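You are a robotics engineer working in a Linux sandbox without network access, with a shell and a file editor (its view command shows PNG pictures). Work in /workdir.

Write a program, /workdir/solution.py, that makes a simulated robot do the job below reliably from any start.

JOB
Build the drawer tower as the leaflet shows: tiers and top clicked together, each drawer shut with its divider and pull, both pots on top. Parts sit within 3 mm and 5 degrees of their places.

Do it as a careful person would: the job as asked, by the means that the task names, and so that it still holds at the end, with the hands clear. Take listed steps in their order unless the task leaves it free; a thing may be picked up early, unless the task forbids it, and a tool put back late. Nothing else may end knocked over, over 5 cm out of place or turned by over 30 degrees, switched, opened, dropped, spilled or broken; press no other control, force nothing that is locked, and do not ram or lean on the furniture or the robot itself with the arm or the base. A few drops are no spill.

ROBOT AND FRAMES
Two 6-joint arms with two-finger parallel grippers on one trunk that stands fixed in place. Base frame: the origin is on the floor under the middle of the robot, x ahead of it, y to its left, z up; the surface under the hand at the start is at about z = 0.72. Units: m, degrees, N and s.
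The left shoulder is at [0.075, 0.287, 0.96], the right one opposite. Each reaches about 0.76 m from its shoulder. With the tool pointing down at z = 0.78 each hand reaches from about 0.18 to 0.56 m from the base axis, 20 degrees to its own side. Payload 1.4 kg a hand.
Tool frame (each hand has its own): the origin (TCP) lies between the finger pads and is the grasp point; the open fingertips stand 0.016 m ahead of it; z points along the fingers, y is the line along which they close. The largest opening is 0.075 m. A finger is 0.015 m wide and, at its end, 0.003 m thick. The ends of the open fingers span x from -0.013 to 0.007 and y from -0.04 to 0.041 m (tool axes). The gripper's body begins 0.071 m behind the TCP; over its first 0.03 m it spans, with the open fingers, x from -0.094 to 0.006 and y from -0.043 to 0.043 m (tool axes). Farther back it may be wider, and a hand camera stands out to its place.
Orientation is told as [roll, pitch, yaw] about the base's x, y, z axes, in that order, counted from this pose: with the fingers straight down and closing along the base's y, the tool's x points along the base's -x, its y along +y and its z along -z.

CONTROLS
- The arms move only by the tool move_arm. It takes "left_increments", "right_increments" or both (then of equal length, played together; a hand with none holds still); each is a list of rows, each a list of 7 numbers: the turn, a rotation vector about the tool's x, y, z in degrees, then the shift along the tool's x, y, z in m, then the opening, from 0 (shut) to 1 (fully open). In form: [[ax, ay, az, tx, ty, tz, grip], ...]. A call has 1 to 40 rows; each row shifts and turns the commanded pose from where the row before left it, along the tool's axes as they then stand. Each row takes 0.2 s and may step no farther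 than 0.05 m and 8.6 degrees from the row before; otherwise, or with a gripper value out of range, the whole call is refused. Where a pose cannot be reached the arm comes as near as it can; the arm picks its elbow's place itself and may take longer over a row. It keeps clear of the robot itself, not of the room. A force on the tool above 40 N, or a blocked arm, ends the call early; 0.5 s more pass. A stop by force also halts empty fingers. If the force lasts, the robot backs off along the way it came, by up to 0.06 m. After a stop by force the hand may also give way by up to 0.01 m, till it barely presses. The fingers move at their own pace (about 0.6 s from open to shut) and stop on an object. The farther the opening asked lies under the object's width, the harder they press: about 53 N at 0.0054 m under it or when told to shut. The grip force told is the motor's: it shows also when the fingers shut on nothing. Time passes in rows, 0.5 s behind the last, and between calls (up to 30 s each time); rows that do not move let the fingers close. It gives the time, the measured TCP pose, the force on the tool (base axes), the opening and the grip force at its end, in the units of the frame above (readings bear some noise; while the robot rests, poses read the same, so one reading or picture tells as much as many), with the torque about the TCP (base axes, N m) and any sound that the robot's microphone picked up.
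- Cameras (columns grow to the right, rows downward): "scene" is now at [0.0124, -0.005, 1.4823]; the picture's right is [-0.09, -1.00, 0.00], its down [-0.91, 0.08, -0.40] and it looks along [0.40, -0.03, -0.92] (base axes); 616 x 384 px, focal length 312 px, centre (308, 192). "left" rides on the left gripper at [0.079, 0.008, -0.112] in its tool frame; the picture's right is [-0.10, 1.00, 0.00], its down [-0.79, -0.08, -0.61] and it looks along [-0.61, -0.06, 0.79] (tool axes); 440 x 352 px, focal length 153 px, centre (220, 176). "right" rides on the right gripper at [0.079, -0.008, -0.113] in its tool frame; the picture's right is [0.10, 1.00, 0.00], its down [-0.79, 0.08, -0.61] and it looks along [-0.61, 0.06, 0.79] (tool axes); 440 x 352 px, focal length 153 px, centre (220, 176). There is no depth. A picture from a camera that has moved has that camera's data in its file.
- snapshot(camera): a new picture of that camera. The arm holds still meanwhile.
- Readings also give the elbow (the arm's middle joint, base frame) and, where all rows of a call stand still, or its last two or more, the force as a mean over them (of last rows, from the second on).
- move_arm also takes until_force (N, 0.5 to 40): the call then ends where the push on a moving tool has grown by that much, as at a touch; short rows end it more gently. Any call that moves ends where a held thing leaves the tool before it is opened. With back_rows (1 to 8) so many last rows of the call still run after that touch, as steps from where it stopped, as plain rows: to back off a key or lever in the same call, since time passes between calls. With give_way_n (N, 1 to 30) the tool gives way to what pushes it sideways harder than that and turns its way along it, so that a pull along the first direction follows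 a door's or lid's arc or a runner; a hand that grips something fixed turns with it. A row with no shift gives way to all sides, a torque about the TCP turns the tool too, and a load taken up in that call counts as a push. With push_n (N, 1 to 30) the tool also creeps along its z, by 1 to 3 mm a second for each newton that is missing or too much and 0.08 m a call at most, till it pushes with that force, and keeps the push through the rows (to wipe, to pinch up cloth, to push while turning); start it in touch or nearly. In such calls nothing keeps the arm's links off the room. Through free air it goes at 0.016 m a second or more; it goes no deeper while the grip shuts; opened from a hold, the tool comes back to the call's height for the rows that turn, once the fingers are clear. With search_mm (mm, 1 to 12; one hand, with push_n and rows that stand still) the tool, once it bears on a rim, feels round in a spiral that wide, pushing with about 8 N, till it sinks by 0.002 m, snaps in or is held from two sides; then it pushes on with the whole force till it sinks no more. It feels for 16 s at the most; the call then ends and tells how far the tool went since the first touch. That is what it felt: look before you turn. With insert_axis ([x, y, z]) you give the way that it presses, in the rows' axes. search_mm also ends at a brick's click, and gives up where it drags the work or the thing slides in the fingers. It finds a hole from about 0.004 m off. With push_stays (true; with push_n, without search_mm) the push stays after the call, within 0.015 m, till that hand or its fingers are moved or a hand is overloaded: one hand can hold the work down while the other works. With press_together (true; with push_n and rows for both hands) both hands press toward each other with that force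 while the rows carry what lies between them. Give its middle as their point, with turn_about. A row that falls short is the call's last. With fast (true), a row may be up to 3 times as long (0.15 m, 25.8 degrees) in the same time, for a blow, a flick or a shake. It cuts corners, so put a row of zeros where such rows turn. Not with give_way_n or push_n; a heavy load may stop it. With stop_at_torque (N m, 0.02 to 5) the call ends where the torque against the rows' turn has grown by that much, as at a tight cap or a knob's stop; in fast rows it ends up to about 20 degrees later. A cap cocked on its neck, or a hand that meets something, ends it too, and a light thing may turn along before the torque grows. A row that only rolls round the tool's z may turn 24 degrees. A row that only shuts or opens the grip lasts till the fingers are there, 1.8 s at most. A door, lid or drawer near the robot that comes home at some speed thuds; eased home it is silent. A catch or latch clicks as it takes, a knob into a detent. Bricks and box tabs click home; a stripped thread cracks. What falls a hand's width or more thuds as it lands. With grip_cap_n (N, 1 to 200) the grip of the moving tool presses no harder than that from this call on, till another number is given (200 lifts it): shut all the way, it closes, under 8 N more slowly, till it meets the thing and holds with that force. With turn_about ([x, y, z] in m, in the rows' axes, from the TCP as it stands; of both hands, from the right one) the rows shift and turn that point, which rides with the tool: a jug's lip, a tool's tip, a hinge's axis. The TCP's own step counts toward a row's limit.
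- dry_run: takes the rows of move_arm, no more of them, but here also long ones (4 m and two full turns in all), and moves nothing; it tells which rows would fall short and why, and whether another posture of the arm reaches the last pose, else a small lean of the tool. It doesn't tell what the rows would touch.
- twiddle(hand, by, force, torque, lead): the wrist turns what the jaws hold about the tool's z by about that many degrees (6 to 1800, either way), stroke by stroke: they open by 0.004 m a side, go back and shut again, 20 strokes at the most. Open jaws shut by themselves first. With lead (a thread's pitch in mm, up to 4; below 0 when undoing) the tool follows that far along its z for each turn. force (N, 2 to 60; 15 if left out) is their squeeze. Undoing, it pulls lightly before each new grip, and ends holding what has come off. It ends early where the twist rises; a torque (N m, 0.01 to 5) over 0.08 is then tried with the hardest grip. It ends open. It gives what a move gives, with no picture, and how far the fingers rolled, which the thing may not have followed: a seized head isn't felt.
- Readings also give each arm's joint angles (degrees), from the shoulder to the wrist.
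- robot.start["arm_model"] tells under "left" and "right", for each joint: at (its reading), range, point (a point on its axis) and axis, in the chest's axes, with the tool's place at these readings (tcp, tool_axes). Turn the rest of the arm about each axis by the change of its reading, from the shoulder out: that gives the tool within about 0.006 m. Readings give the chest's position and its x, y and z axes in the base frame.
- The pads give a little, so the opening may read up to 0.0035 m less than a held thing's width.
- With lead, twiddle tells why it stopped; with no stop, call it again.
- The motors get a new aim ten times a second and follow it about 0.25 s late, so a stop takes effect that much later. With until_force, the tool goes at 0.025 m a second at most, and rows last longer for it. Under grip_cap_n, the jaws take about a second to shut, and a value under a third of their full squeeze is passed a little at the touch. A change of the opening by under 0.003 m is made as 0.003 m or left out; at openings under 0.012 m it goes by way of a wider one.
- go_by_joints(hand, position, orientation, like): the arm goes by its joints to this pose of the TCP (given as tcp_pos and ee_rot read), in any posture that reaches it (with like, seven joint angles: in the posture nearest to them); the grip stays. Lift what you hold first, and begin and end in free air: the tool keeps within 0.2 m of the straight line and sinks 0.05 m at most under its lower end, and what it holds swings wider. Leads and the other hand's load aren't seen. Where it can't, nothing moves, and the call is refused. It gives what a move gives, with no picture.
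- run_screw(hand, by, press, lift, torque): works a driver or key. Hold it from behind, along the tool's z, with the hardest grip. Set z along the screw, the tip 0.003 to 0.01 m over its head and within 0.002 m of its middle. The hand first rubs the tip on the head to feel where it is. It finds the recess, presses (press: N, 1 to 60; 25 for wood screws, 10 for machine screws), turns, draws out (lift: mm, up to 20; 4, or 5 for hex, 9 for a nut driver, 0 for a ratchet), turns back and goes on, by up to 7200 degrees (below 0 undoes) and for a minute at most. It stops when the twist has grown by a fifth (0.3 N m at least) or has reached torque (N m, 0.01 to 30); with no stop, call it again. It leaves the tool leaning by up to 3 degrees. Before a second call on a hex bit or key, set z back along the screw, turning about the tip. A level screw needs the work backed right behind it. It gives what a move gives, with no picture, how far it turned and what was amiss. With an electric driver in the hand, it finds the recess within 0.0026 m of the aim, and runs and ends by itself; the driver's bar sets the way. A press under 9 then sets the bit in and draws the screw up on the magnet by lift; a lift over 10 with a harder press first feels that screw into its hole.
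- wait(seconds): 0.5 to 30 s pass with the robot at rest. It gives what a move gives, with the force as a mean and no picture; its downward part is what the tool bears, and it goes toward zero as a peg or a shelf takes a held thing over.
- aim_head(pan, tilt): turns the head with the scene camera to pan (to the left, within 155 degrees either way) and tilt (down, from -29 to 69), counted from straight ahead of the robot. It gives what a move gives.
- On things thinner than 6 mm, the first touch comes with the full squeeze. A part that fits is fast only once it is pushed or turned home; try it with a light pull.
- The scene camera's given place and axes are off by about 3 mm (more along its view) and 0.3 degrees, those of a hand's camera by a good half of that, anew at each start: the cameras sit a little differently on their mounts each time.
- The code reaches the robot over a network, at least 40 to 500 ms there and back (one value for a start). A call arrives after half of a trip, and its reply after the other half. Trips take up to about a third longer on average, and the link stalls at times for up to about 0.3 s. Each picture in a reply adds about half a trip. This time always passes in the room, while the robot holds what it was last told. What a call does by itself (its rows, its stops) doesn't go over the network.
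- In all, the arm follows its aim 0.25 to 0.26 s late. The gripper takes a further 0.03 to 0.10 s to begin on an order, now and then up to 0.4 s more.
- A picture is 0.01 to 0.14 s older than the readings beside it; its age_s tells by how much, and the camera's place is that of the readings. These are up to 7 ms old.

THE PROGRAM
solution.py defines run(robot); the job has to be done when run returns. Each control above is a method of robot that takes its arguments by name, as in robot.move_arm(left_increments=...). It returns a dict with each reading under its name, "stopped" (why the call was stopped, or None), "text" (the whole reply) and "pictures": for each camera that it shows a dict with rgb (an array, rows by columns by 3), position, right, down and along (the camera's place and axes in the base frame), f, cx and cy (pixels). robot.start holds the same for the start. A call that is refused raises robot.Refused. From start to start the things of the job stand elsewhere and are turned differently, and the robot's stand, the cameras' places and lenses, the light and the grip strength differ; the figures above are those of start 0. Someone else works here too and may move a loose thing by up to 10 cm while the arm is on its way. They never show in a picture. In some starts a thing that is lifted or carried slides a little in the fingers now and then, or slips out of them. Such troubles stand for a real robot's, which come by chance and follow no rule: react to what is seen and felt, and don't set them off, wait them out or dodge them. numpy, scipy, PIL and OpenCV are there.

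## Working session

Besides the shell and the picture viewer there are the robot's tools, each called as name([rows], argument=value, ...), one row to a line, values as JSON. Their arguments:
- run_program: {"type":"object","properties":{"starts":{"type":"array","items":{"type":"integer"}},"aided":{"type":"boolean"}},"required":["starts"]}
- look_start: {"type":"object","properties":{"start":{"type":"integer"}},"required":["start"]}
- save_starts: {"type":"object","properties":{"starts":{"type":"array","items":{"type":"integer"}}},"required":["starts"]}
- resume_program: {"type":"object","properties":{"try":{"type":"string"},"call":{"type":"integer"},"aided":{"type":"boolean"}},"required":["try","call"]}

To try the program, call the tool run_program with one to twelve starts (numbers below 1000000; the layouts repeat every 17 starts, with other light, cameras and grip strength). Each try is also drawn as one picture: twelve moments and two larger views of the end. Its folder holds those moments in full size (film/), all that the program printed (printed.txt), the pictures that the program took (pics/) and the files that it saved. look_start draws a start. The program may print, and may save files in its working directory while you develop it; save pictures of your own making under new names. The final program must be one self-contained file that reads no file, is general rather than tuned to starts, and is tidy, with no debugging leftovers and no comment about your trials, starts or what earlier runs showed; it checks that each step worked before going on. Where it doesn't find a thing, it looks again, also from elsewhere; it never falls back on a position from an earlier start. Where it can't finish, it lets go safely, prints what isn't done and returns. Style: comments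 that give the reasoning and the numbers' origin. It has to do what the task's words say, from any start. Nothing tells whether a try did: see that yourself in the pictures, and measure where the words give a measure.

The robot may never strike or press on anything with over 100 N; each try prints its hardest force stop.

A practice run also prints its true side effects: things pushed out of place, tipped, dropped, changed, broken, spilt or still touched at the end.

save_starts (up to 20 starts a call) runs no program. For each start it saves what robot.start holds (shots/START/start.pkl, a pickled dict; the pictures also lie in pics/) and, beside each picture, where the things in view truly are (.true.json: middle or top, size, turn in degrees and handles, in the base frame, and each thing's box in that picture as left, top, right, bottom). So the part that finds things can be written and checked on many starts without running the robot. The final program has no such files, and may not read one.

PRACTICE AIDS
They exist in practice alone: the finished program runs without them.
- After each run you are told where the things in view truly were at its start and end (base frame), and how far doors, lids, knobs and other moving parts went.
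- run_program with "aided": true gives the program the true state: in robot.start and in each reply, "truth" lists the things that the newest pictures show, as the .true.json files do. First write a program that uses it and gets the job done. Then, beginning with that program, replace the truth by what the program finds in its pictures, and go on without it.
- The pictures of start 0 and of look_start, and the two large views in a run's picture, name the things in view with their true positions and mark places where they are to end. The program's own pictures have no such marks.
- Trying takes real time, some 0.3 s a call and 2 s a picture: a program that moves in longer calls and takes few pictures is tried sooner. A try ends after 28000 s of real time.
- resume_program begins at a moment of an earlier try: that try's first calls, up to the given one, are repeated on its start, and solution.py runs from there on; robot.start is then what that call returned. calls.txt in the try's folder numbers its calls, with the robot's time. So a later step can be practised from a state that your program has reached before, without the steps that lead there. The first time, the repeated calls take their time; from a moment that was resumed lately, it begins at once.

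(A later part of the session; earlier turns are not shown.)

View /workdir/v/a.png

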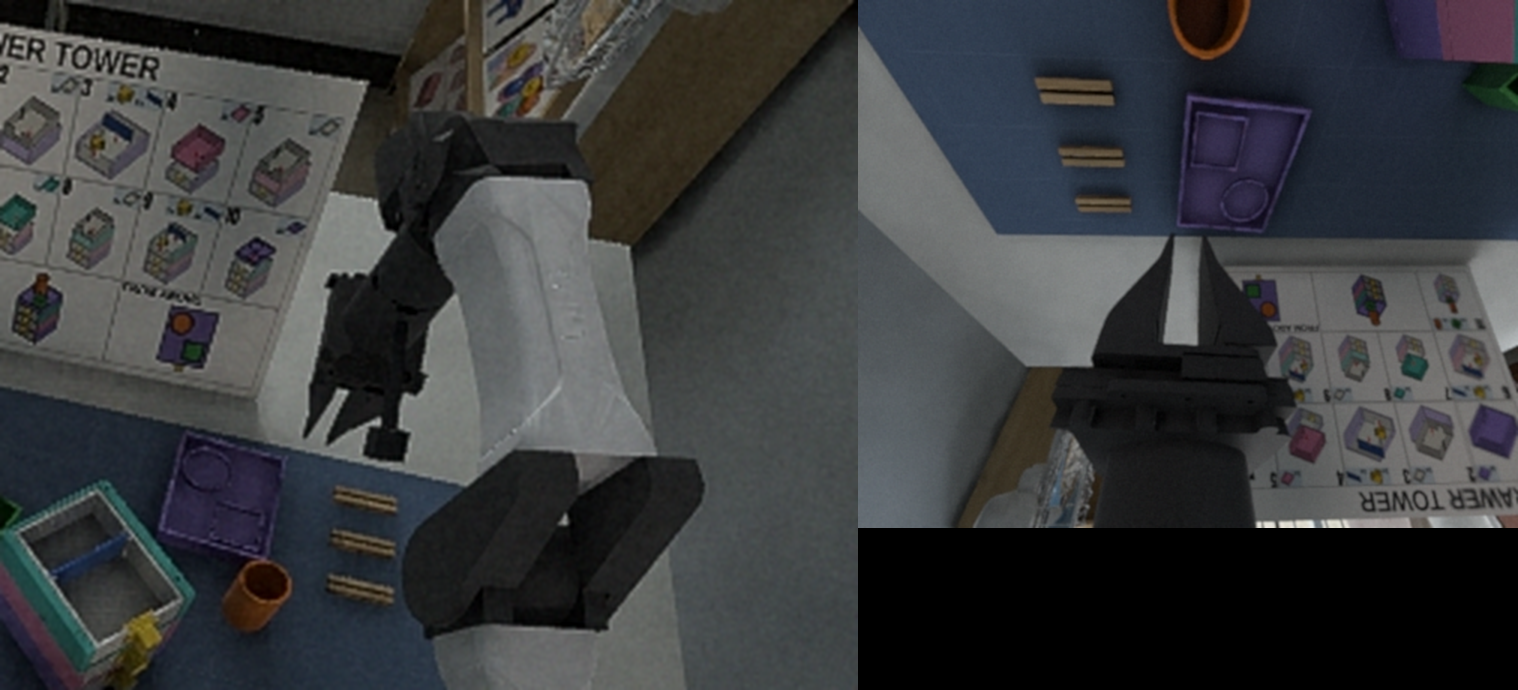

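```bash
cd /workdir && cmp sol_073.py solution.py && echo same && cat sm.sh
```

```text
same
#!/bin/bash
# sm.sh RUN[:start] : the unusual lines of each log
r=${1%%:*}; s=${1#*:}; [ "$s" = "$1" ] && s='*'
for d in runs/$(printf %03d $r)_start$s; do echo "## $d $(grep -c ^DONE $d/log.txt)"; grep -E 'DROP|LOCATE|HANDED|RESCUED|SETBACK|UNDONE|FAILED|MOVED|!!|Error|skew|Refused' $d/log.txt | grep -Ev 'None heard: (snap|thud)|has slipped' | sed -E "s/_tier//g; s/  */ /g; s/'//g; s/\[advance, /[/; s/^UNDONE.*/UNDONE/" | awk '{k=$1 $2 $3; if ($1=="SETBACK") k=$3 $4 $5 $6 $7; if (k==p) n++; else n=0; p=k; if (n<'${3:-2}') print; else if (n=='${3:-2}') print " ..."}' | cut -c1-${2:-130} | head -${4:-16}; done
```

run_program(starts=[700,701,702,703,704,705,706,707,708,709,710,711])

```text
start 700: the program ran to its end; ended at 889 s after 446 calls; force stops 0; side effects: none; picture: runs/079_start700/film.png
truly, at the start (base frame, m): drawer tier middle [0.48, -0.08, 0.751], turned -90.0 degrees; drawer pull middle [0.297, -0.324, 0.736], turned -65.0 degrees; small drawer middle [0.296, 0.156, 0.743], turned -134.0 degrees; drawer divider middle [0.535, -0.38, 0.741], turned -90.0 degrees; drawer pull middle [0.286, -0.411, 0.736], turned -28.0 degrees; small drawer middle [0.305, -0.135, 0.743], turned -86.0 degrees; drawer divider middle [0.483, -0.38, 0.741], turned -90.0 degrees; drawer divider middle [0.431, -0.38, 0.741], turned -90.0 degrees; drawer pull middle [0.377, -0.267, 0.736], turned 31.0 degrees; small drawer middle [0.302, 0.328, 0.743], turned 159.0 degrees; pen cup middle [0.247, -0.253, 0.756], turned 140.0 degrees; clip pot middle [0.358, -0.037, 0.743], turned 63.0 degrees; drawer tier middle [0.534, 0.246, 0.751], turned -152.0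 degrees; drawer tier middle [0.495, 0.075, 0.751], turned -86.0 degrees; top tray middle [0.545, -0.22, 0.736], turned -111.0 degrees; work board middle [0.41, -0.08, 0.727], turned -90.0 degrees
truly, at the end (base frame, m): drawer tier middle [0.34, -0.022, 0.751], turned -45.0 degrees; drawer pull middle [0.293, -0.07, 0.802], turned -45.0 degrees; small drawer middle [0.339, -0.024, 0.75], turned -46.0 degrees; drawer pull middle [0.293, -0.07, 0.846], turned -45.0 degrees; small drawer middle [0.339, -0.024, 0.795], turned -45.0 degrees; drawer pull middle [0.292, -0.07, 0.757], turned -46.0 degrees; small drawer middle [0.34, -0.024, 0.839], turned -45.0 degrees; pen cup middle [0.346, 0.012, 0.898], turned 94.0 degrees; clip pot middle [0.334, -0.056, 0.885], turned 45.0 degrees; drawer tier middle [0.34, -0.022, 0.795], turned -45.0 degrees; drawer tier middle [0.34, -0.022, 0.839], turned -45.0 degrees; top tray middle [0.34, -0.022, 0.869], turned -45.0 degrees
The drawer tower is built.

start 701: the program ran to its end; ended at 777 s after 428 calls; force stops 0; side effects: none; picture: runs/079_start701/film.png
truly, at the start (base frame, m): drawer tier middle [0.514, 0.084, 0.751], turned 82.0 degrees; drawer pull middle [0.333, -0.235, 0.736], turned -79.0 degrees; small drawer middle [0.304, 0.229, 0.743], turned -102.0 degrees; drawer divider middle [0.527, -0.222, 0.741], turned -91.0 degrees; drawer pull middle [0.256, -0.254, 0.736], turned -51.0 degrees; small drawer middle [0.303, 0.029, 0.743], turned -87.0 degrees; drawer divider middle [0.475, -0.221, 0.741], turned -91.0 degrees; drawer divider middle [0.423, -0.219, 0.741], turned -91.0 degrees; drawer pull middle [0.239, -0.055, 0.736], turned -156.0 degrees; small drawer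 middle [0.346, 0.452, 0.743], turned -41.0 degrees; pen cup middle [0.372, -0.131, 0.756], turned -66.0 degrees; clip pot middle [0.299, 0.131, 0.743], turned 88.0 degrees; drawer tier middle [0.542, 0.411, 0.751], turned -177.0 degrees; drawer tier middle [0.498, 0.234, 0.751], turned -87.0 degrees; top tray middle [0.5, -0.044, 0.736], turned -95.0 degrees; work board middle [0.409, 0.081, 0.727], turned -91.0 degrees
truly, at the end (base frame, m): drawer tier middle [0.35, -0.006, 0.751], turned -46.0 degrees; drawer pull middle [0.302, -0.053, 0.802], turned -46.0 degrees; small drawer middle [0.348, -0.008, 0.75], turned -46.0 degrees; drawer pull middle [0.302, -0.053, 0.846], turned -46.0 degrees; small drawer middle [0.349, -0.007, 0.795], turned -46.0 degrees; drawer pull middle [0.302, -0.053, 0.757], turned -46.0 degrees; small drawer middle [0.349, -0.008, 0.839], turned -46.0 degrees; pen cup middle [0.356, 0.028, 0.898], turned -112.0 degrees; clip pot middle [0.344, -0.04, 0.885], turned 44.0 degrees; drawer tier middle [0.35, -0.006, 0.795], turned -46.0 degrees; drawer tier middle [0.35, -0.006, 0.839], turned -46.0 degrees; top tray middle [0.35, -0.006, 0.869], turned -46.0 degrees
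The drawer tower is built.

start 702: the program ran to its end; ended at 737 s after 413 calls; force stops 0; side effects: none; picture: runs/079_start702/film.png
truly, at the start (base frame, m): drawer tier middle [0.431, 0.018, 0.751], turned 14.0 degrees; drawer pull middle [0.313, -0.175, 0.736], turned 175.0 degrees; small drawer middle [0.254, 0.242, 0.743], turned -9.0 degrees; drawer divider middle [0.484, -0.274, 0.741], turned -92.0 degrees; drawer pull middle [0.306, -0.29, 0.736], turned -107.0 degrees; small drawer middle [0.263, -0.021, 0.743], turned -88.0 degrees; drawer divider middle [0.432, -0.272, 0.741], turned -92.0 degrees; drawer divider middle [0.38, -0.27, 0.741], turned -92.0 degrees; drawer pull middle [0.264, -0.266, 0.736], turned -2.0 degrees; small drawer middle [0.287, 0.398, 0.743], turned 63.0 degrees; pen cup middle [0.218, -0.164, 0.756], turned -148.0 degrees; clip pot middle [0.291, 0.125, 0.743], turned 93.0 degrees; drawer tier middle [0.463, 0.406, 0.751], turned 16.0 degrees; drawer tier middle [0.46, 0.182, 0.751], turned -88.0 degrees; top tray middle [0.449, -0.132, 0.736], turned -96.0 degrees; work board middle [0.37, 0.031, 0.727], turned -92.0 degrees
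truly, at the end (base frame, m): drawer tier middle [0.349, -0.023, 0.751], turned -45.0 degrees; drawer pull middle [0.301, -0.07, 0.757], turned -45.0 degrees; small drawer middle [0.348, -0.024, 0.75], turned -45.0 degrees; drawer pull middle [0.302, -0.071, 0.846], turned -45.0 degrees; small drawer middle [0.348, -0.025, 0.795], turned -45.0 degrees; drawer pull middle [0.302, -0.071, 0.802], turned -45.0 degrees; small drawer middle [0.348, -0.025, 0.839], turned -45.0 degrees; pen cup middle [0.355, 0.011, 0.898], turned 32.0 degrees; clip pot middle [0.344, -0.058, 0.885], turned 135.0 degrees; drawer tier middle [0.349, -0.023, 0.795], turned -45.0 degrees; drawer tier middle [0.349, -0.023, 0.839], turned -45.0 degrees; top tray middle [0.349, -0.023, 0.869], turned -45.0 degrees
The drawer tower is built.

start 703: the program ran to its end; ended at 786 s after 408 calls; force stops 0; side effects: none; picture: runs/079_start703/film.png
truly, at the start (base frame, m): drawer tier middle [0.483, -0.01, 0.751], turned -90.0 degrees; drawer pull middle [0.275, -0.36, 0.736], turned 34.0 degrees; small drawer middle [0.327, 0.169, 0.743], turned -94.0 degrees; drawer divider middle [0.541, -0.31, 0.741], turned -90.0 degrees; drawer pull middle [0.348, -0.187, 0.736], turned -57.0 degrees; small drawer middle [0.309, -0.067, 0.743], turned -86.0 degrees; drawer divider middle [0.489, -0.31, 0.741], turned -90.0 degrees; drawer divider middle [0.437, -0.31, 0.741], turned -90.0 degrees; drawer pull middle [0.354, -0.318, 0.736], turned -67.0 degrees; small drawer middle [0.314, 0.366, 0.743], turned -71.0 degrees; pen cup middle [0.364, -0.249, 0.756], turned 17.0 degrees; clip pot middle [0.301, 0.055, 0.743], turned 100.0 degrees; drawer tier middle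 [0.502, 0.317, 0.751], turned 28.0 degrees; drawer tier middle [0.494, 0.111, 0.751], turned -94.0 degrees; top tray middle [0.53, -0.147, 0.736], turned -173.0 degrees; work board middle [0.413, -0.011, 0.727], turned -90.0 degrees
truly, at the end (base frame, m): drawer tier middle [0.355, -0.023, 0.751], turned -47.0 degrees; drawer pull middle [0.307, -0.069, 0.846], turned -46.0 degrees; small drawer middle [0.353, -0.024, 0.75], turned -47.0 degrees; drawer pull middle [0.306, -0.069, 0.757], turned -47.0 degrees; small drawer middle [0.354, -0.024, 0.795], turned -46.0 degrees; drawer pull middle [0.307, -0.069, 0.802], turned -46.0 degrees; small drawer middle [0.354, -0.024, 0.839], turned -46.0 degrees; pen cup middle [0.362, 0.011, 0.898], turned 16.0 degrees; clip pot middle [0.349, -0.056, 0.885], turned 134.0 degrees; drawer tier middle [0.355, -0.023, 0.795], turned -46.0 degrees; drawer tier middle [0.355, -0.023, 0.839], turned -46.0 degrees; top tray middle [0.355, -0.023, 0.869], turned -46.0 degrees
The drawer tower is built.

start 704: the program ran to its end; ended at 910 s after 467 calls; force stops 0; side effects: none; picture: runs/079_start704/film.png
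truly, at the start (base frame, m): drawer tier middle [0.43, 0.02, 0.751], turned -90.0 degrees; drawer pull middle [0.322, -0.204, 0.736], turned 60.0 degrees; small drawer middle [0.275, 0.2, 0.743], turned -94.0 degrees; drawer divider middle [0.485, -0.28, 0.741], turned -90.0 degrees; drawer pull middle [0.292, -0.256, 0.736], turned -81.0 degrees; small drawer middle [0.271, -0.016, 0.743], turned 34.0 degrees; drawer divider middle [0.433, -0.28, 0.741], turned -90.0 degrees; drawer divider middle [0.381, -0.28, 0.741], turned -90.0 degrees; drawer pull middle [0.186, -0.317, 0.736], turned -33.0 degrees; small drawer middle [0.222, 0.399, 0.743], turned -4.0 degrees; pen cup middle [0.215, -0.197, 0.756], turned 2.0 degrees; clip pot middle [0.257, 0.106, 0.743], turned -82.0 degrees; drawer tier middle [0.453, 0.426, 0.751], turned 103.0 degrees; drawer tier middle [0.468, 0.179, 0.751], turned -109.0 degrees; top tray middle [0.463, -0.112, 0.736], turned 98.0 degrees; work board middle [0.36, 0.02, 0.727], turned -90.0 degrees
truly, at the end (base frame, m): drawer tier middle [0.346, -0.025, 0.751], turned -46.0 degrees; drawer pull middle [0.297, -0.071, 0.757], turned -46.0 degrees; small drawer middle [0.344, -0.026, 0.75], turned -46.0 degrees; drawer pull middle [0.299, -0.072, 0.802], turned -46.0 degrees; small drawer middle [0.345, -0.027, 0.795], turned -46.0 degrees; drawer pull middle [0.298, -0.071, 0.846], turned -46.0 degrees; small drawer middle [0.344, -0.026, 0.839], turned -46.0 degrees; pen cup middle [0.352, 0.009, 0.898], turned -89.0 degrees; clip pot middle [0.34, -0.059, 0.885], turned -46.0 degrees; drawer tier middle [0.346, -0.025, 0.795], turned -46.0 degrees; drawer tier middle [0.346, -0.025, 0.839], turned -46.0 degrees; top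 tray middle [0.346, -0.025, 0.869], turned -46.0 degrees
The drawer tower is built.

start 705: the program ran to its end; ended at 684 s after 412 calls; force stops 0; side effects: none; picture: runs/079_start705/film.png
truly, at the start (base frame, m): drawer tier middle [0.535, -0.092, 0.751], turned 95.0 degrees; drawer pull middle [0.298, -0.208, 0.736], turned 115.0 degrees; small drawer middle [0.325, 0.1, 0.743], turned -94.0 degrees; drawer divider middle [0.535, -0.38, 0.741], turned -90.0 degrees; drawer pull middle [0.3, -0.382, 0.736], turned 63.0 degrees; small drawer middle [0.296, -0.044, 0.743], turned -1.0 degrees; drawer divider middle [0.483, -0.38, 0.741], turned -90.0 degrees; drawer divider middle [0.431, -0.38, 0.741], turned -90.0 degrees; drawer pull middle [0.291, -0.284, 0.736], turned 38.0 degrees; small drawer middle [0.349, 0.287, 0.743], turned 56.0 degrees; pen cup middle [0.389, -0.244, 0.756], turned -2.0 degrees; clip pot middle [0.408, -0.025, 0.743], turned -64.0 degrees; drawer tier middle [0.519, 0.324, 0.751], turned 139.0 degrees; drawer tier middle [0.509, 0.129, 0.751], turned 161.0 degrees; top tray middle [0.54, -0.24, 0.736], turned -15.0 degrees; work board middle [0.41, -0.08, 0.727], turned -90.0 degrees
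truly, at the end (base frame, m): drawer tier middle [0.341, -0.04, 0.751], turned -45.0 degrees; drawer pull middle [0.292, -0.087, 0.757], turned -46.0 degrees; small drawer middle [0.339, -0.042, 0.75], turned -46.0 degrees; drawer divider middle [0.348, -0.032, 0.84], turned 135.0 degrees; drawer pull middle [0.293, -0.087, 0.846], turned -45.0 degrees; small drawer middle [0.34, -0.041, 0.839], turned -45.0 degrees; drawer pull middle [0.293, -0.087, 0.802], turned -45.0 degrees; small drawer middle [0.34, -0.041, 0.795], turned -45.0 degrees; pen cup middle [0.347, -0.006, 0.898], turned -2.0 degrees; clip pot middle [0.335, -0.074, 0.885], turned -45.0 degrees; drawer tier middle [0.341, -0.04, 0.795], turned -45.0 degrees; drawer tier middle [0.341, -0.04, 0.839], turned -45.0 degrees; top tray middle [0.341, -0.04, 0.869], turned -45.0 degrees
The drawer tower is built.

start 706: the program ran to its end; ended at 725 s after 411 calls; force stops 0; side effects: none; picture: runs/079_start706/film.png
truly, at the start (base frame, m): drawer tier middle [0.596, 0.001, 0.751], turned -107.0 degrees; drawer pull middle [0.32, -0.155, 0.736], turned -6.0 degrees; small drawer middle [0.375, 0.2, 0.743], turned -94.0 degrees; drawer divider middle [0.585, -0.28, 0.741], turned -90.0 degrees; drawer pull middle [0.298, -0.25, 0.736], turned 124.0 degrees; small drawer middle [0.403, -0.066, 0.743], turned -89.0 degrees; drawer divider middle [0.533, -0.28, 0.741], turned -90.0 degrees; drawer divider middle [0.481, -0.28, 0.741], turned -90.0 degrees; drawer pull middle [0.345, -0.283, 0.736], turned 105.0 degrees; small drawer middle [0.405, 0.395, 0.743], turned -138.0 degrees; pen cup middle [0.434, -0.178, 0.756], turned -3.0 degrees; clip pot middle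 [0.456, 0.073, 0.743], turned -111.0 degrees; drawer tier middle [0.569, 0.362, 0.751], turned -88.0 degrees; drawer tier middle [0.52, 0.186, 0.751], turned 82.0 degrees; top tray middle [0.545, -0.14, 0.736], turned -94.0 degrees; work board middle [0.46, 0.02, 0.727], turned -90.0 degrees
truly, at the end (base frame, m): drawer tier middle [0.367, -0.022, 0.751], turned -45.0 degrees; drawer pull middle [0.319, -0.069, 0.757], turned -46.0 degrees; small drawer middle [0.366, -0.024, 0.75], turned -46.0 degrees; drawer pull middle [0.319, -0.068, 0.802], turned -45.0 degrees; small drawer middle [0.366, -0.023, 0.795], turned -45.0 degrees; drawer pull middle [0.319, -0.068, 0.846], turned -45.0 degrees; small drawer middle [0.366, -0.023, 0.839], turned -45.0 degrees; pen cup middle [0.373, 0.012, 0.898], turned -3.0 degrees; clip pot middle [0.361, -0.056, 0.885], turned -136.0 degrees; drawer tier middle [0.367, -0.022, 0.795], turned -45.0 degrees; drawer tier middle [0.367, -0.022, 0.839], turned -45.0 degrees; top tray middle [0.367, -0.022, 0.869], turned -45.0 degrees
The drawer tower is built.

start 707: the program ran to its end; ended at 814 s after 404 calls; force stops 0; side effects: none; picture: runs/079_start707/film.png
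truly, at the start (base frame, m): drawer tier middle [0.482, 0.001, 0.751], turned -90.0 degrees; drawer pull middle [0.34, -0.219, 0.736], turned -117.0 degrees; small drawer middle [0.307, 0.148, 0.743], turned 4.0 degrees; drawer divider middle [0.537, -0.299, 0.741], turned -90.0 degrees; drawer pull middle [0.372, -0.168, 0.736], turned 23.0 degrees; small drawer middle [0.337, -0.056, 0.743], turned -89.0 degrees; drawer divider middle [0.485, -0.299, 0.741], turned -90.0 degrees; drawer divider middle [0.433, -0.299, 0.741], turned -90.0 degrees; drawer pull middle [0.274, -0.347, 0.736], turned -132.0 degrees; small drawer middle [0.318, 0.376, 0.743], turned 78.0 degrees; pen cup middle [0.276, -0.199, 0.756], turned -115.0 degrees; clip pot middle [0.322, 0.028, 0.743], turned -86.0 degrees; drawer tier middle [0.561, 0.362, 0.751], turned 161.0 degrees; drawer tier middle [0.498, 0.156, 0.751], turned -86.0 degrees; top tray middle [0.507, -0.18, 0.736], turned -94.0 degrees; work board middle [0.412, 0.001, 0.727], turned -90.0 degrees
truly, at the end (base frame, m): drawer tier middle [0.345, -0.022, 0.751], turned -45.0 degrees; drawer pull middle [0.297, -0.069, 0.802], turned -45.0 degrees; small drawer middle [0.344, -0.023, 0.75], turned -45.0 degrees; drawer pull middle [0.297, -0.069, 0.757], turned -45.0 degrees; small drawer middle [0.344, -0.023, 0.795], turned -45.0 degrees; drawer pull middle [0.298, -0.069, 0.846], turned -45.0 degrees; small drawer middle [0.344, -0.023, 0.839], turned -45.0 degrees; pen cup middle [0.351, 0.012, 0.898], turned -160.0 degrees; clip pot middle [0.339, -0.055, 0.885], turned -135.0 degrees; drawer tier middle [0.345, -0.022, 0.795], turned -45.0 degrees; drawer tier middle [0.345, -0.022, 0.839], turned -45.0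 degrees; top tray middle [0.345, -0.022, 0.869], turned -45.0 degrees
The drawer tower is built.

start 708: the program ran to its end; ended at 923 s after 434 calls; force stops 0; side effects: none; picture: runs/079_start708/film.png
truly, at the start (base frame, m): drawer tier middle [0.518, 0.03, 0.751], turned -91.0 degrees; drawer pull middle [0.329, -0.319, 0.736], turned -27.0 degrees; small drawer middle [0.367, 0.232, 0.743], turned -172.0 degrees; drawer divider middle [0.57, -0.27, 0.741], turned -91.0 degrees; drawer pull middle [0.424, -0.258, 0.736], turned -111.0 degrees; small drawer middle [0.343, -0.023, 0.743], turned -87.0 degrees; drawer divider middle [0.518, -0.27, 0.741], turned -91.0 degrees; drawer divider middle [0.466, -0.269, 0.741], turned -91.0 degrees; drawer pull middle [0.29, -0.206, 0.736], turned -8.0 degrees; small drawer middle [0.377, 0.382, 0.743], turned -24.0 degrees; pen cup middle [0.326, -0.15, 0.756], turned -145.0 degrees; clip pot middle [0.361, 0.13, 0.743], turned 80.0 degrees; drawer tier middle [0.632, 0.357, 0.751], turned -40.0 degrees; drawer tier middle [0.544, 0.176, 0.751], turned -37.0 degrees; top tray middle [0.515, -0.124, 0.736], turned 146.0 degrees; work board middle [0.448, 0.031, 0.727], turned -91.0 degrees
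truly, at the end (base frame, m): drawer tier middle [0.355, -0.014, 0.751], turned -48.0 degrees; drawer pull middle [0.306, -0.06, 0.846], turned -48.0 degrees; small drawer middle [0.354, -0.016, 0.75], turned -48.0 degrees; drawer pull middle [0.306, -0.059, 0.802], turned -47.0 degrees; small drawer middle [0.354, -0.016, 0.795], turned -47.0 degrees; drawer pull middle [0.306, -0.06, 0.757], turned -48.0 degrees; small drawer middle [0.354, -0.016, 0.839], turned -48.0 degrees; pen cup middle [0.363, 0.019, 0.898], turned 78.0 degrees; clip pot middle [0.348, -0.048, 0.885], turned 42.0 degrees; drawer tier middle [0.355, -0.014, 0.795], turned -47.0 degrees; drawer tier middle [0.355, -0.014, 0.839], turned -47.0 degrees; top tray middle [0.355, -0.014, 0.869], turned -47.0 degrees
The drawer tower is built.

start 709: the program ran to its end; ended at 986 s after 479 calls; force stops 0; side effects: none; picture: runs/079_start709/film.png
truly, at the start (base frame, m): drawer tier middle [0.455, 0.008, 0.751], turned 73.0 degrees; drawer pull middle [0.267, -0.221, 0.736], turned 92.0 degrees; small drawer middle [0.335, 0.225, 0.743], turned 40.0 degrees; drawer divider middle [0.54, -0.273, 0.741], turned -89.0 degrees; drawer pull middle [0.339, -0.327, 0.736], turned 151.0 degrees; small drawer middle [0.305, -0.033, 0.743], turned -85.0 degrees; drawer divider middle [0.488, -0.274, 0.741], turned -89.0 degrees; drawer divider middle [0.436, -0.275, 0.741], turned -89.0 degrees; drawer pull middle [0.305, -0.142, 0.736], turned 39.0 degrees; small drawer middle [0.307, 0.379, 0.743], turned 166.0 degrees; pen cup middle [0.38, -0.137, 0.756], turned -139.0 degrees; clip pot middle [0.316, 0.096, 0.743], turned -124.0 degrees; drawer tier middle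 [0.526, 0.328, 0.751], turned 163.0 degrees; drawer tier middle [0.491, 0.181, 0.751], turned -85.0 degrees; top tray middle [0.514, -0.16, 0.736], turned 94.0 degrees; work board middle [0.409, 0.024, 0.727], turned -89.0 degrees
truly, at the end (base frame, m): drawer tier middle [0.347, -0.022, 0.751], turned -45.0 degrees; drawer pull middle [0.299, -0.068, 0.757], turned -45.0 degrees; small drawer middle [0.346, -0.023, 0.795], turned -45.0 degrees; drawer pull middle [0.3, -0.068, 0.846], turned -45.0 degrees; small drawer middle [0.345, -0.023, 0.75], turned -45.0 degrees; drawer pull middle [0.3, -0.069, 0.802], turned -45.0 degrees; small drawer middle [0.346, -0.022, 0.839], turned -45.0 degrees; pen cup middle [0.354, 0.012, 0.898], turned 174.0 degrees; clip pot middle [0.341, -0.056, 0.885], turned -136.0 degrees; drawer tier middle [0.347, -0.022, 0.795], turned -45.0 degrees; drawer tier middle [0.347, -0.022, 0.839], turned -45.0 degrees; top tray middle [0.347, -0.022, 0.869], turned -46.0 degrees
The drawer tower is built.

start 710: the program ran to its end; ended at 832 s after 453 calls; force stops 0; side effects: none; picture: runs/079_start710/film.png
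truly, at the start (base frame, m): drawer tier middle [0.469, -0.072, 0.751], turned -90.0 degrees; drawer pull middle [0.274, -0.203, 0.736], turned 42.0 degrees; small drawer middle [0.305, 0.135, 0.743], turned 60.0 degrees; drawer divider middle [0.524, -0.372, 0.741], turned -90.0 degrees; drawer pull middle [0.253, -0.277, 0.736], turned -69.0 degrees; small drawer middle [0.313, -0.121, 0.743], turned 92.0 degrees; drawer divider middle [0.472, -0.372, 0.741], turned -90.0 degrees; drawer divider middle [0.42, -0.371, 0.741], turned -90.0 degrees; drawer pull middle [0.361, -0.332, 0.736], turned 134.0 degrees; small drawer middle [0.31, 0.288, 0.743], turned 125.0 degrees; pen cup middle [0.346, -0.22, 0.756], turned 127.0 degrees; clip pot middle [0.301, -0.033, 0.743], turned -98.0 degrees; drawer tier middle [0.463, 0.342, 0.751], turned 176.0 degrees; drawer tier middle [0.514, 0.076, 0.751], turned 48.0 degrees; top tray middle [0.54, -0.226, 0.736], turned -94.0 degrees; work board middle [0.399, -0.071, 0.727], turned -90.0 degrees
truly, at the end (base frame, m): drawer tier middle [0.342, -0.023, 0.751], turned -47.0 degrees; drawer pull middle [0.293, -0.068, 0.757], turned -47.0 degrees; small drawer middle [0.341, -0.024, 0.75], turned -47.0 degrees; drawer pull middle [0.293, -0.069, 0.802], turned -47.0 degrees; small drawer middle [0.342, -0.025, 0.839], turned -47.0 degrees; drawer pull middle [0.294, -0.069, 0.846], turned -47.0 degrees; small drawer middle [0.341, -0.025, 0.795], turned -47.0 degrees; pen cup middle [0.349, 0.011, 0.898], turned 126.0 degrees; clip pot middle [0.336, -0.057, 0.885], turned -47.0 degrees; drawer tier middle [0.342, -0.023, 0.795], turned -47.0 degrees; drawer tier middle [0.342, -0.023, 0.839], turned -47.0 degrees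; top tray middle [0.342, -0.023, 0.869], turned -47.0 degrees
The drawer tower is built.

start 711: the program ran to its end; ended at 923 s after 482 calls; force stops 0; side effects: none; picture: runs/079_start711/film.png
truly, at the start (base frame, m): drawer tier middle [0.486, 0.076, 0.751], turned -91.0 degrees; drawer pull middle [0.299, -0.144, 0.736], turned 5.0 degrees; small drawer middle [0.335, 0.26, 0.743], turned -95.0 degrees; drawer divider middle [0.534, -0.225, 0.741], turned -91.0 degrees; drawer pull middle [0.358, -0.213, 0.736], turned -6.0 degrees; small drawer middle [0.338, -0.033, 0.743], turned 23.0 degrees; drawer divider middle [0.482, -0.224, 0.741], turned -91.0 degrees; drawer divider middle [0.43, -0.223, 0.741], turned -91.0 degrees; drawer pull middle [0.241, -0.025, 0.736], turned 124.0 degrees; small drawer middle [0.322, 0.468, 0.743], turned -38.0 degrees; pen cup middle [0.269, -0.257, 0.756], turned 100.0 degrees; clip pot middle [0.334, 0.16, 0.743], turned -37.0 degrees; drawer tier middle [0.529, 0.4, 0.751], turned -62.0 degrees; drawer tier middle [0.53, 0.218, 0.751], turned 96.0 degrees; top tray middle [0.505, -0.072, 0.736], turned 95.0 degrees; work board middle [0.416, 0.078, 0.727], turned -91.0 degrees
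truly, at the end (base frame, m): drawer tier middle [0.344, -0.028, 0.751], turned -45.0 degrees; drawer pull middle [0.296, -0.075, 0.802], turned -44.0 degrees; small drawer middle [0.342, -0.029, 0.75], turned -45.0 degrees; drawer pull middle [0.297, -0.075, 0.846], turned -45.0 degrees; small drawer middle [0.342, -0.029, 0.795], turned -44.0 degrees; drawer pull middle [0.296, -0.075, 0.757], turned -45.0 degrees; small drawer middle [0.343, -0.029, 0.839], turned -45.0 degrees; pen cup middle [0.349, 0.006, 0.898], turned 56.0 degrees; clip pot middle [0.338, -0.062, 0.885], turned -134.0 degrees; drawer tier middle [0.344, -0.028, 0.795], turned -45.0 degrees; drawer tier middle [0.344, -0.028, 0.839], turned -45.0 degrees; top tray middle [0.344, -0.028, 0.869], turned -45.0 degrees
The drawer tower is built.
```

View /workdir/runs/079_start709/film.png

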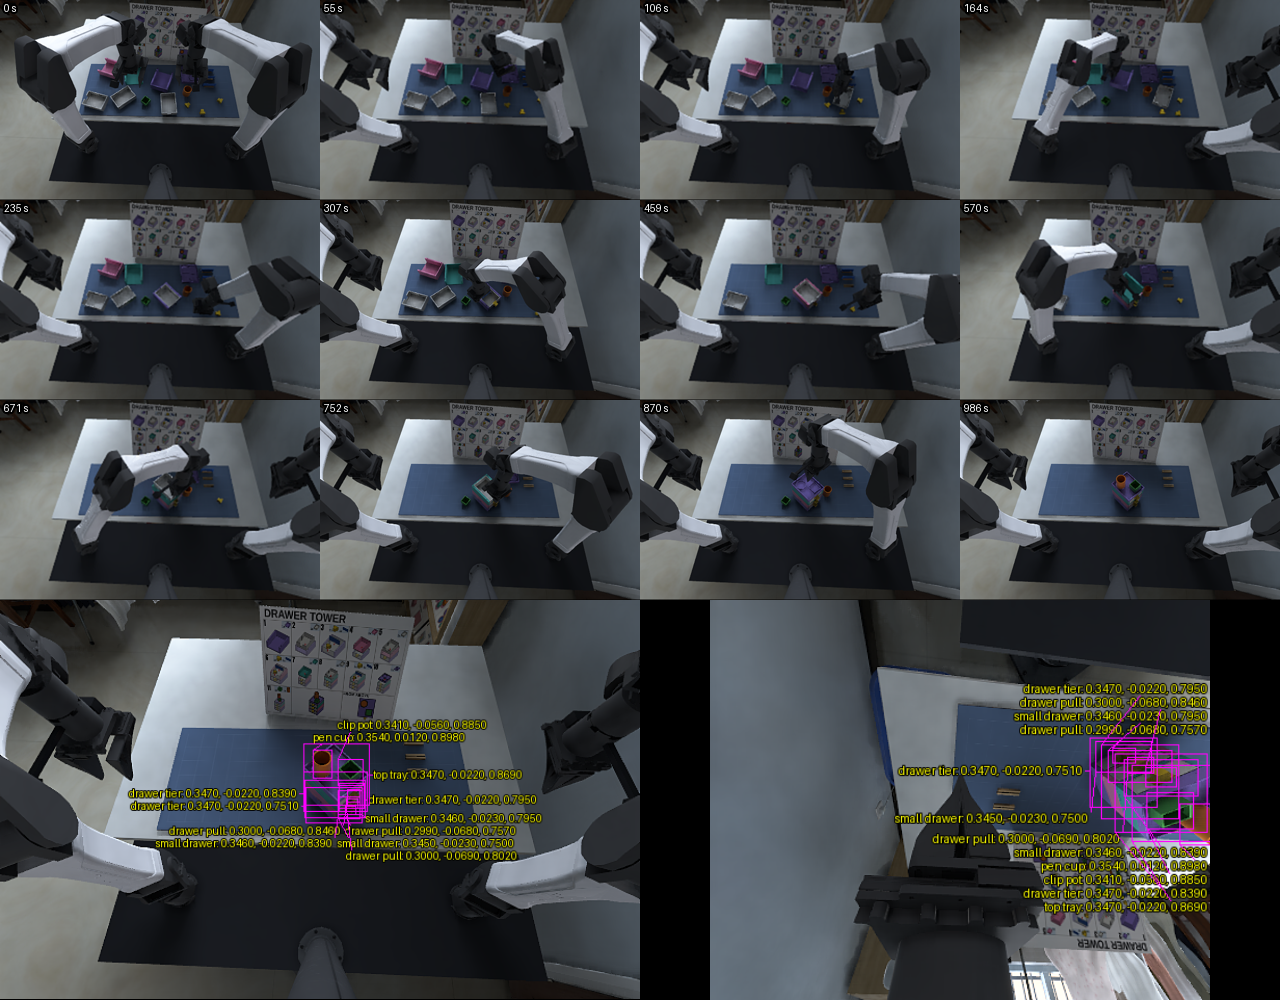

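```bash
cd /workdir && cat runs/079_start*/printed.txt | sort | uniq -c; sed -n 1,60p solution.py; grep -n -i -E "trial|start [0-9]|run [0-9]|debug|TODO|earlier run|open\(|pickle|truth|imwrite|\.save" solution.py; awk 'length>130' solution.py | wc -l; python3 -m pyflakes solution.py 2>&1 | head
```

```text
     12 The drawer tower is built.
"""Builds the drawer tower in the leaflet's order: for each tier its drawer, pull and divider and then
the next tier, last the top tray and the two pots. At the end each drawer is pushed shut.

The arms' readings are off by more than the fits allow, and the forces they tell are mostly friction.
So each step goes by sight: every picture refines one joint estimate of the parts' poses and of the arms'
errors. A step counts as done once it has been seen or heard to be; else it is taken up again.
"""

import contextlib
import functools
import itertools
import operator
from collections import namedtuple
from types import SimpleNamespace

import cv2
import numpy as np
from scipy.linalg import block_diag
from scipy.spatial import ConvexHull
from scipy.spatial.transform import Rotation

MM = 1e-3
DEG = np.pi / 180
first_of = operator.itemgetter(0)  # options are tuples with their cost or score first


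# ---------------------------------------------------------------------------------------------
# Poses are 4 x 4 matrices. A small motion is (shift, turn) in base axes, about the pose's origin.
# ---------------------------------------------------------------------------------------------

def turn(vector):
    return cv2.Rodrigues(np.asarray(vector, float))[0]


def turn_of(matrix):
    return Rotation.from_matrix(matrix).as_rotvec()


def pose(position=(0, 0, 0), axes=None):
    T = np.eye(4)
    T[:3, 3] = position
    if axes is not None:
        T[:3, :3] = axes
    return T


def upright(x, y, z, yaw=0.0):
    return pose((x, y, z), turn((0, 0, yaw)))


def inverse(T):
    return pose(-T[:3, :3].T @ T[:3, 3], T[:3, :3].T)


def moved(T, motion):
    return pose(T[:3, 3] + motion[:3], turn(motion[3:]) @ T[:3, :3])


def lifted(T, height):
    return pose(T[:3, 3] + (0, 0, height), T[:3, :3])
0
python3.13: No module named pyflakes
```

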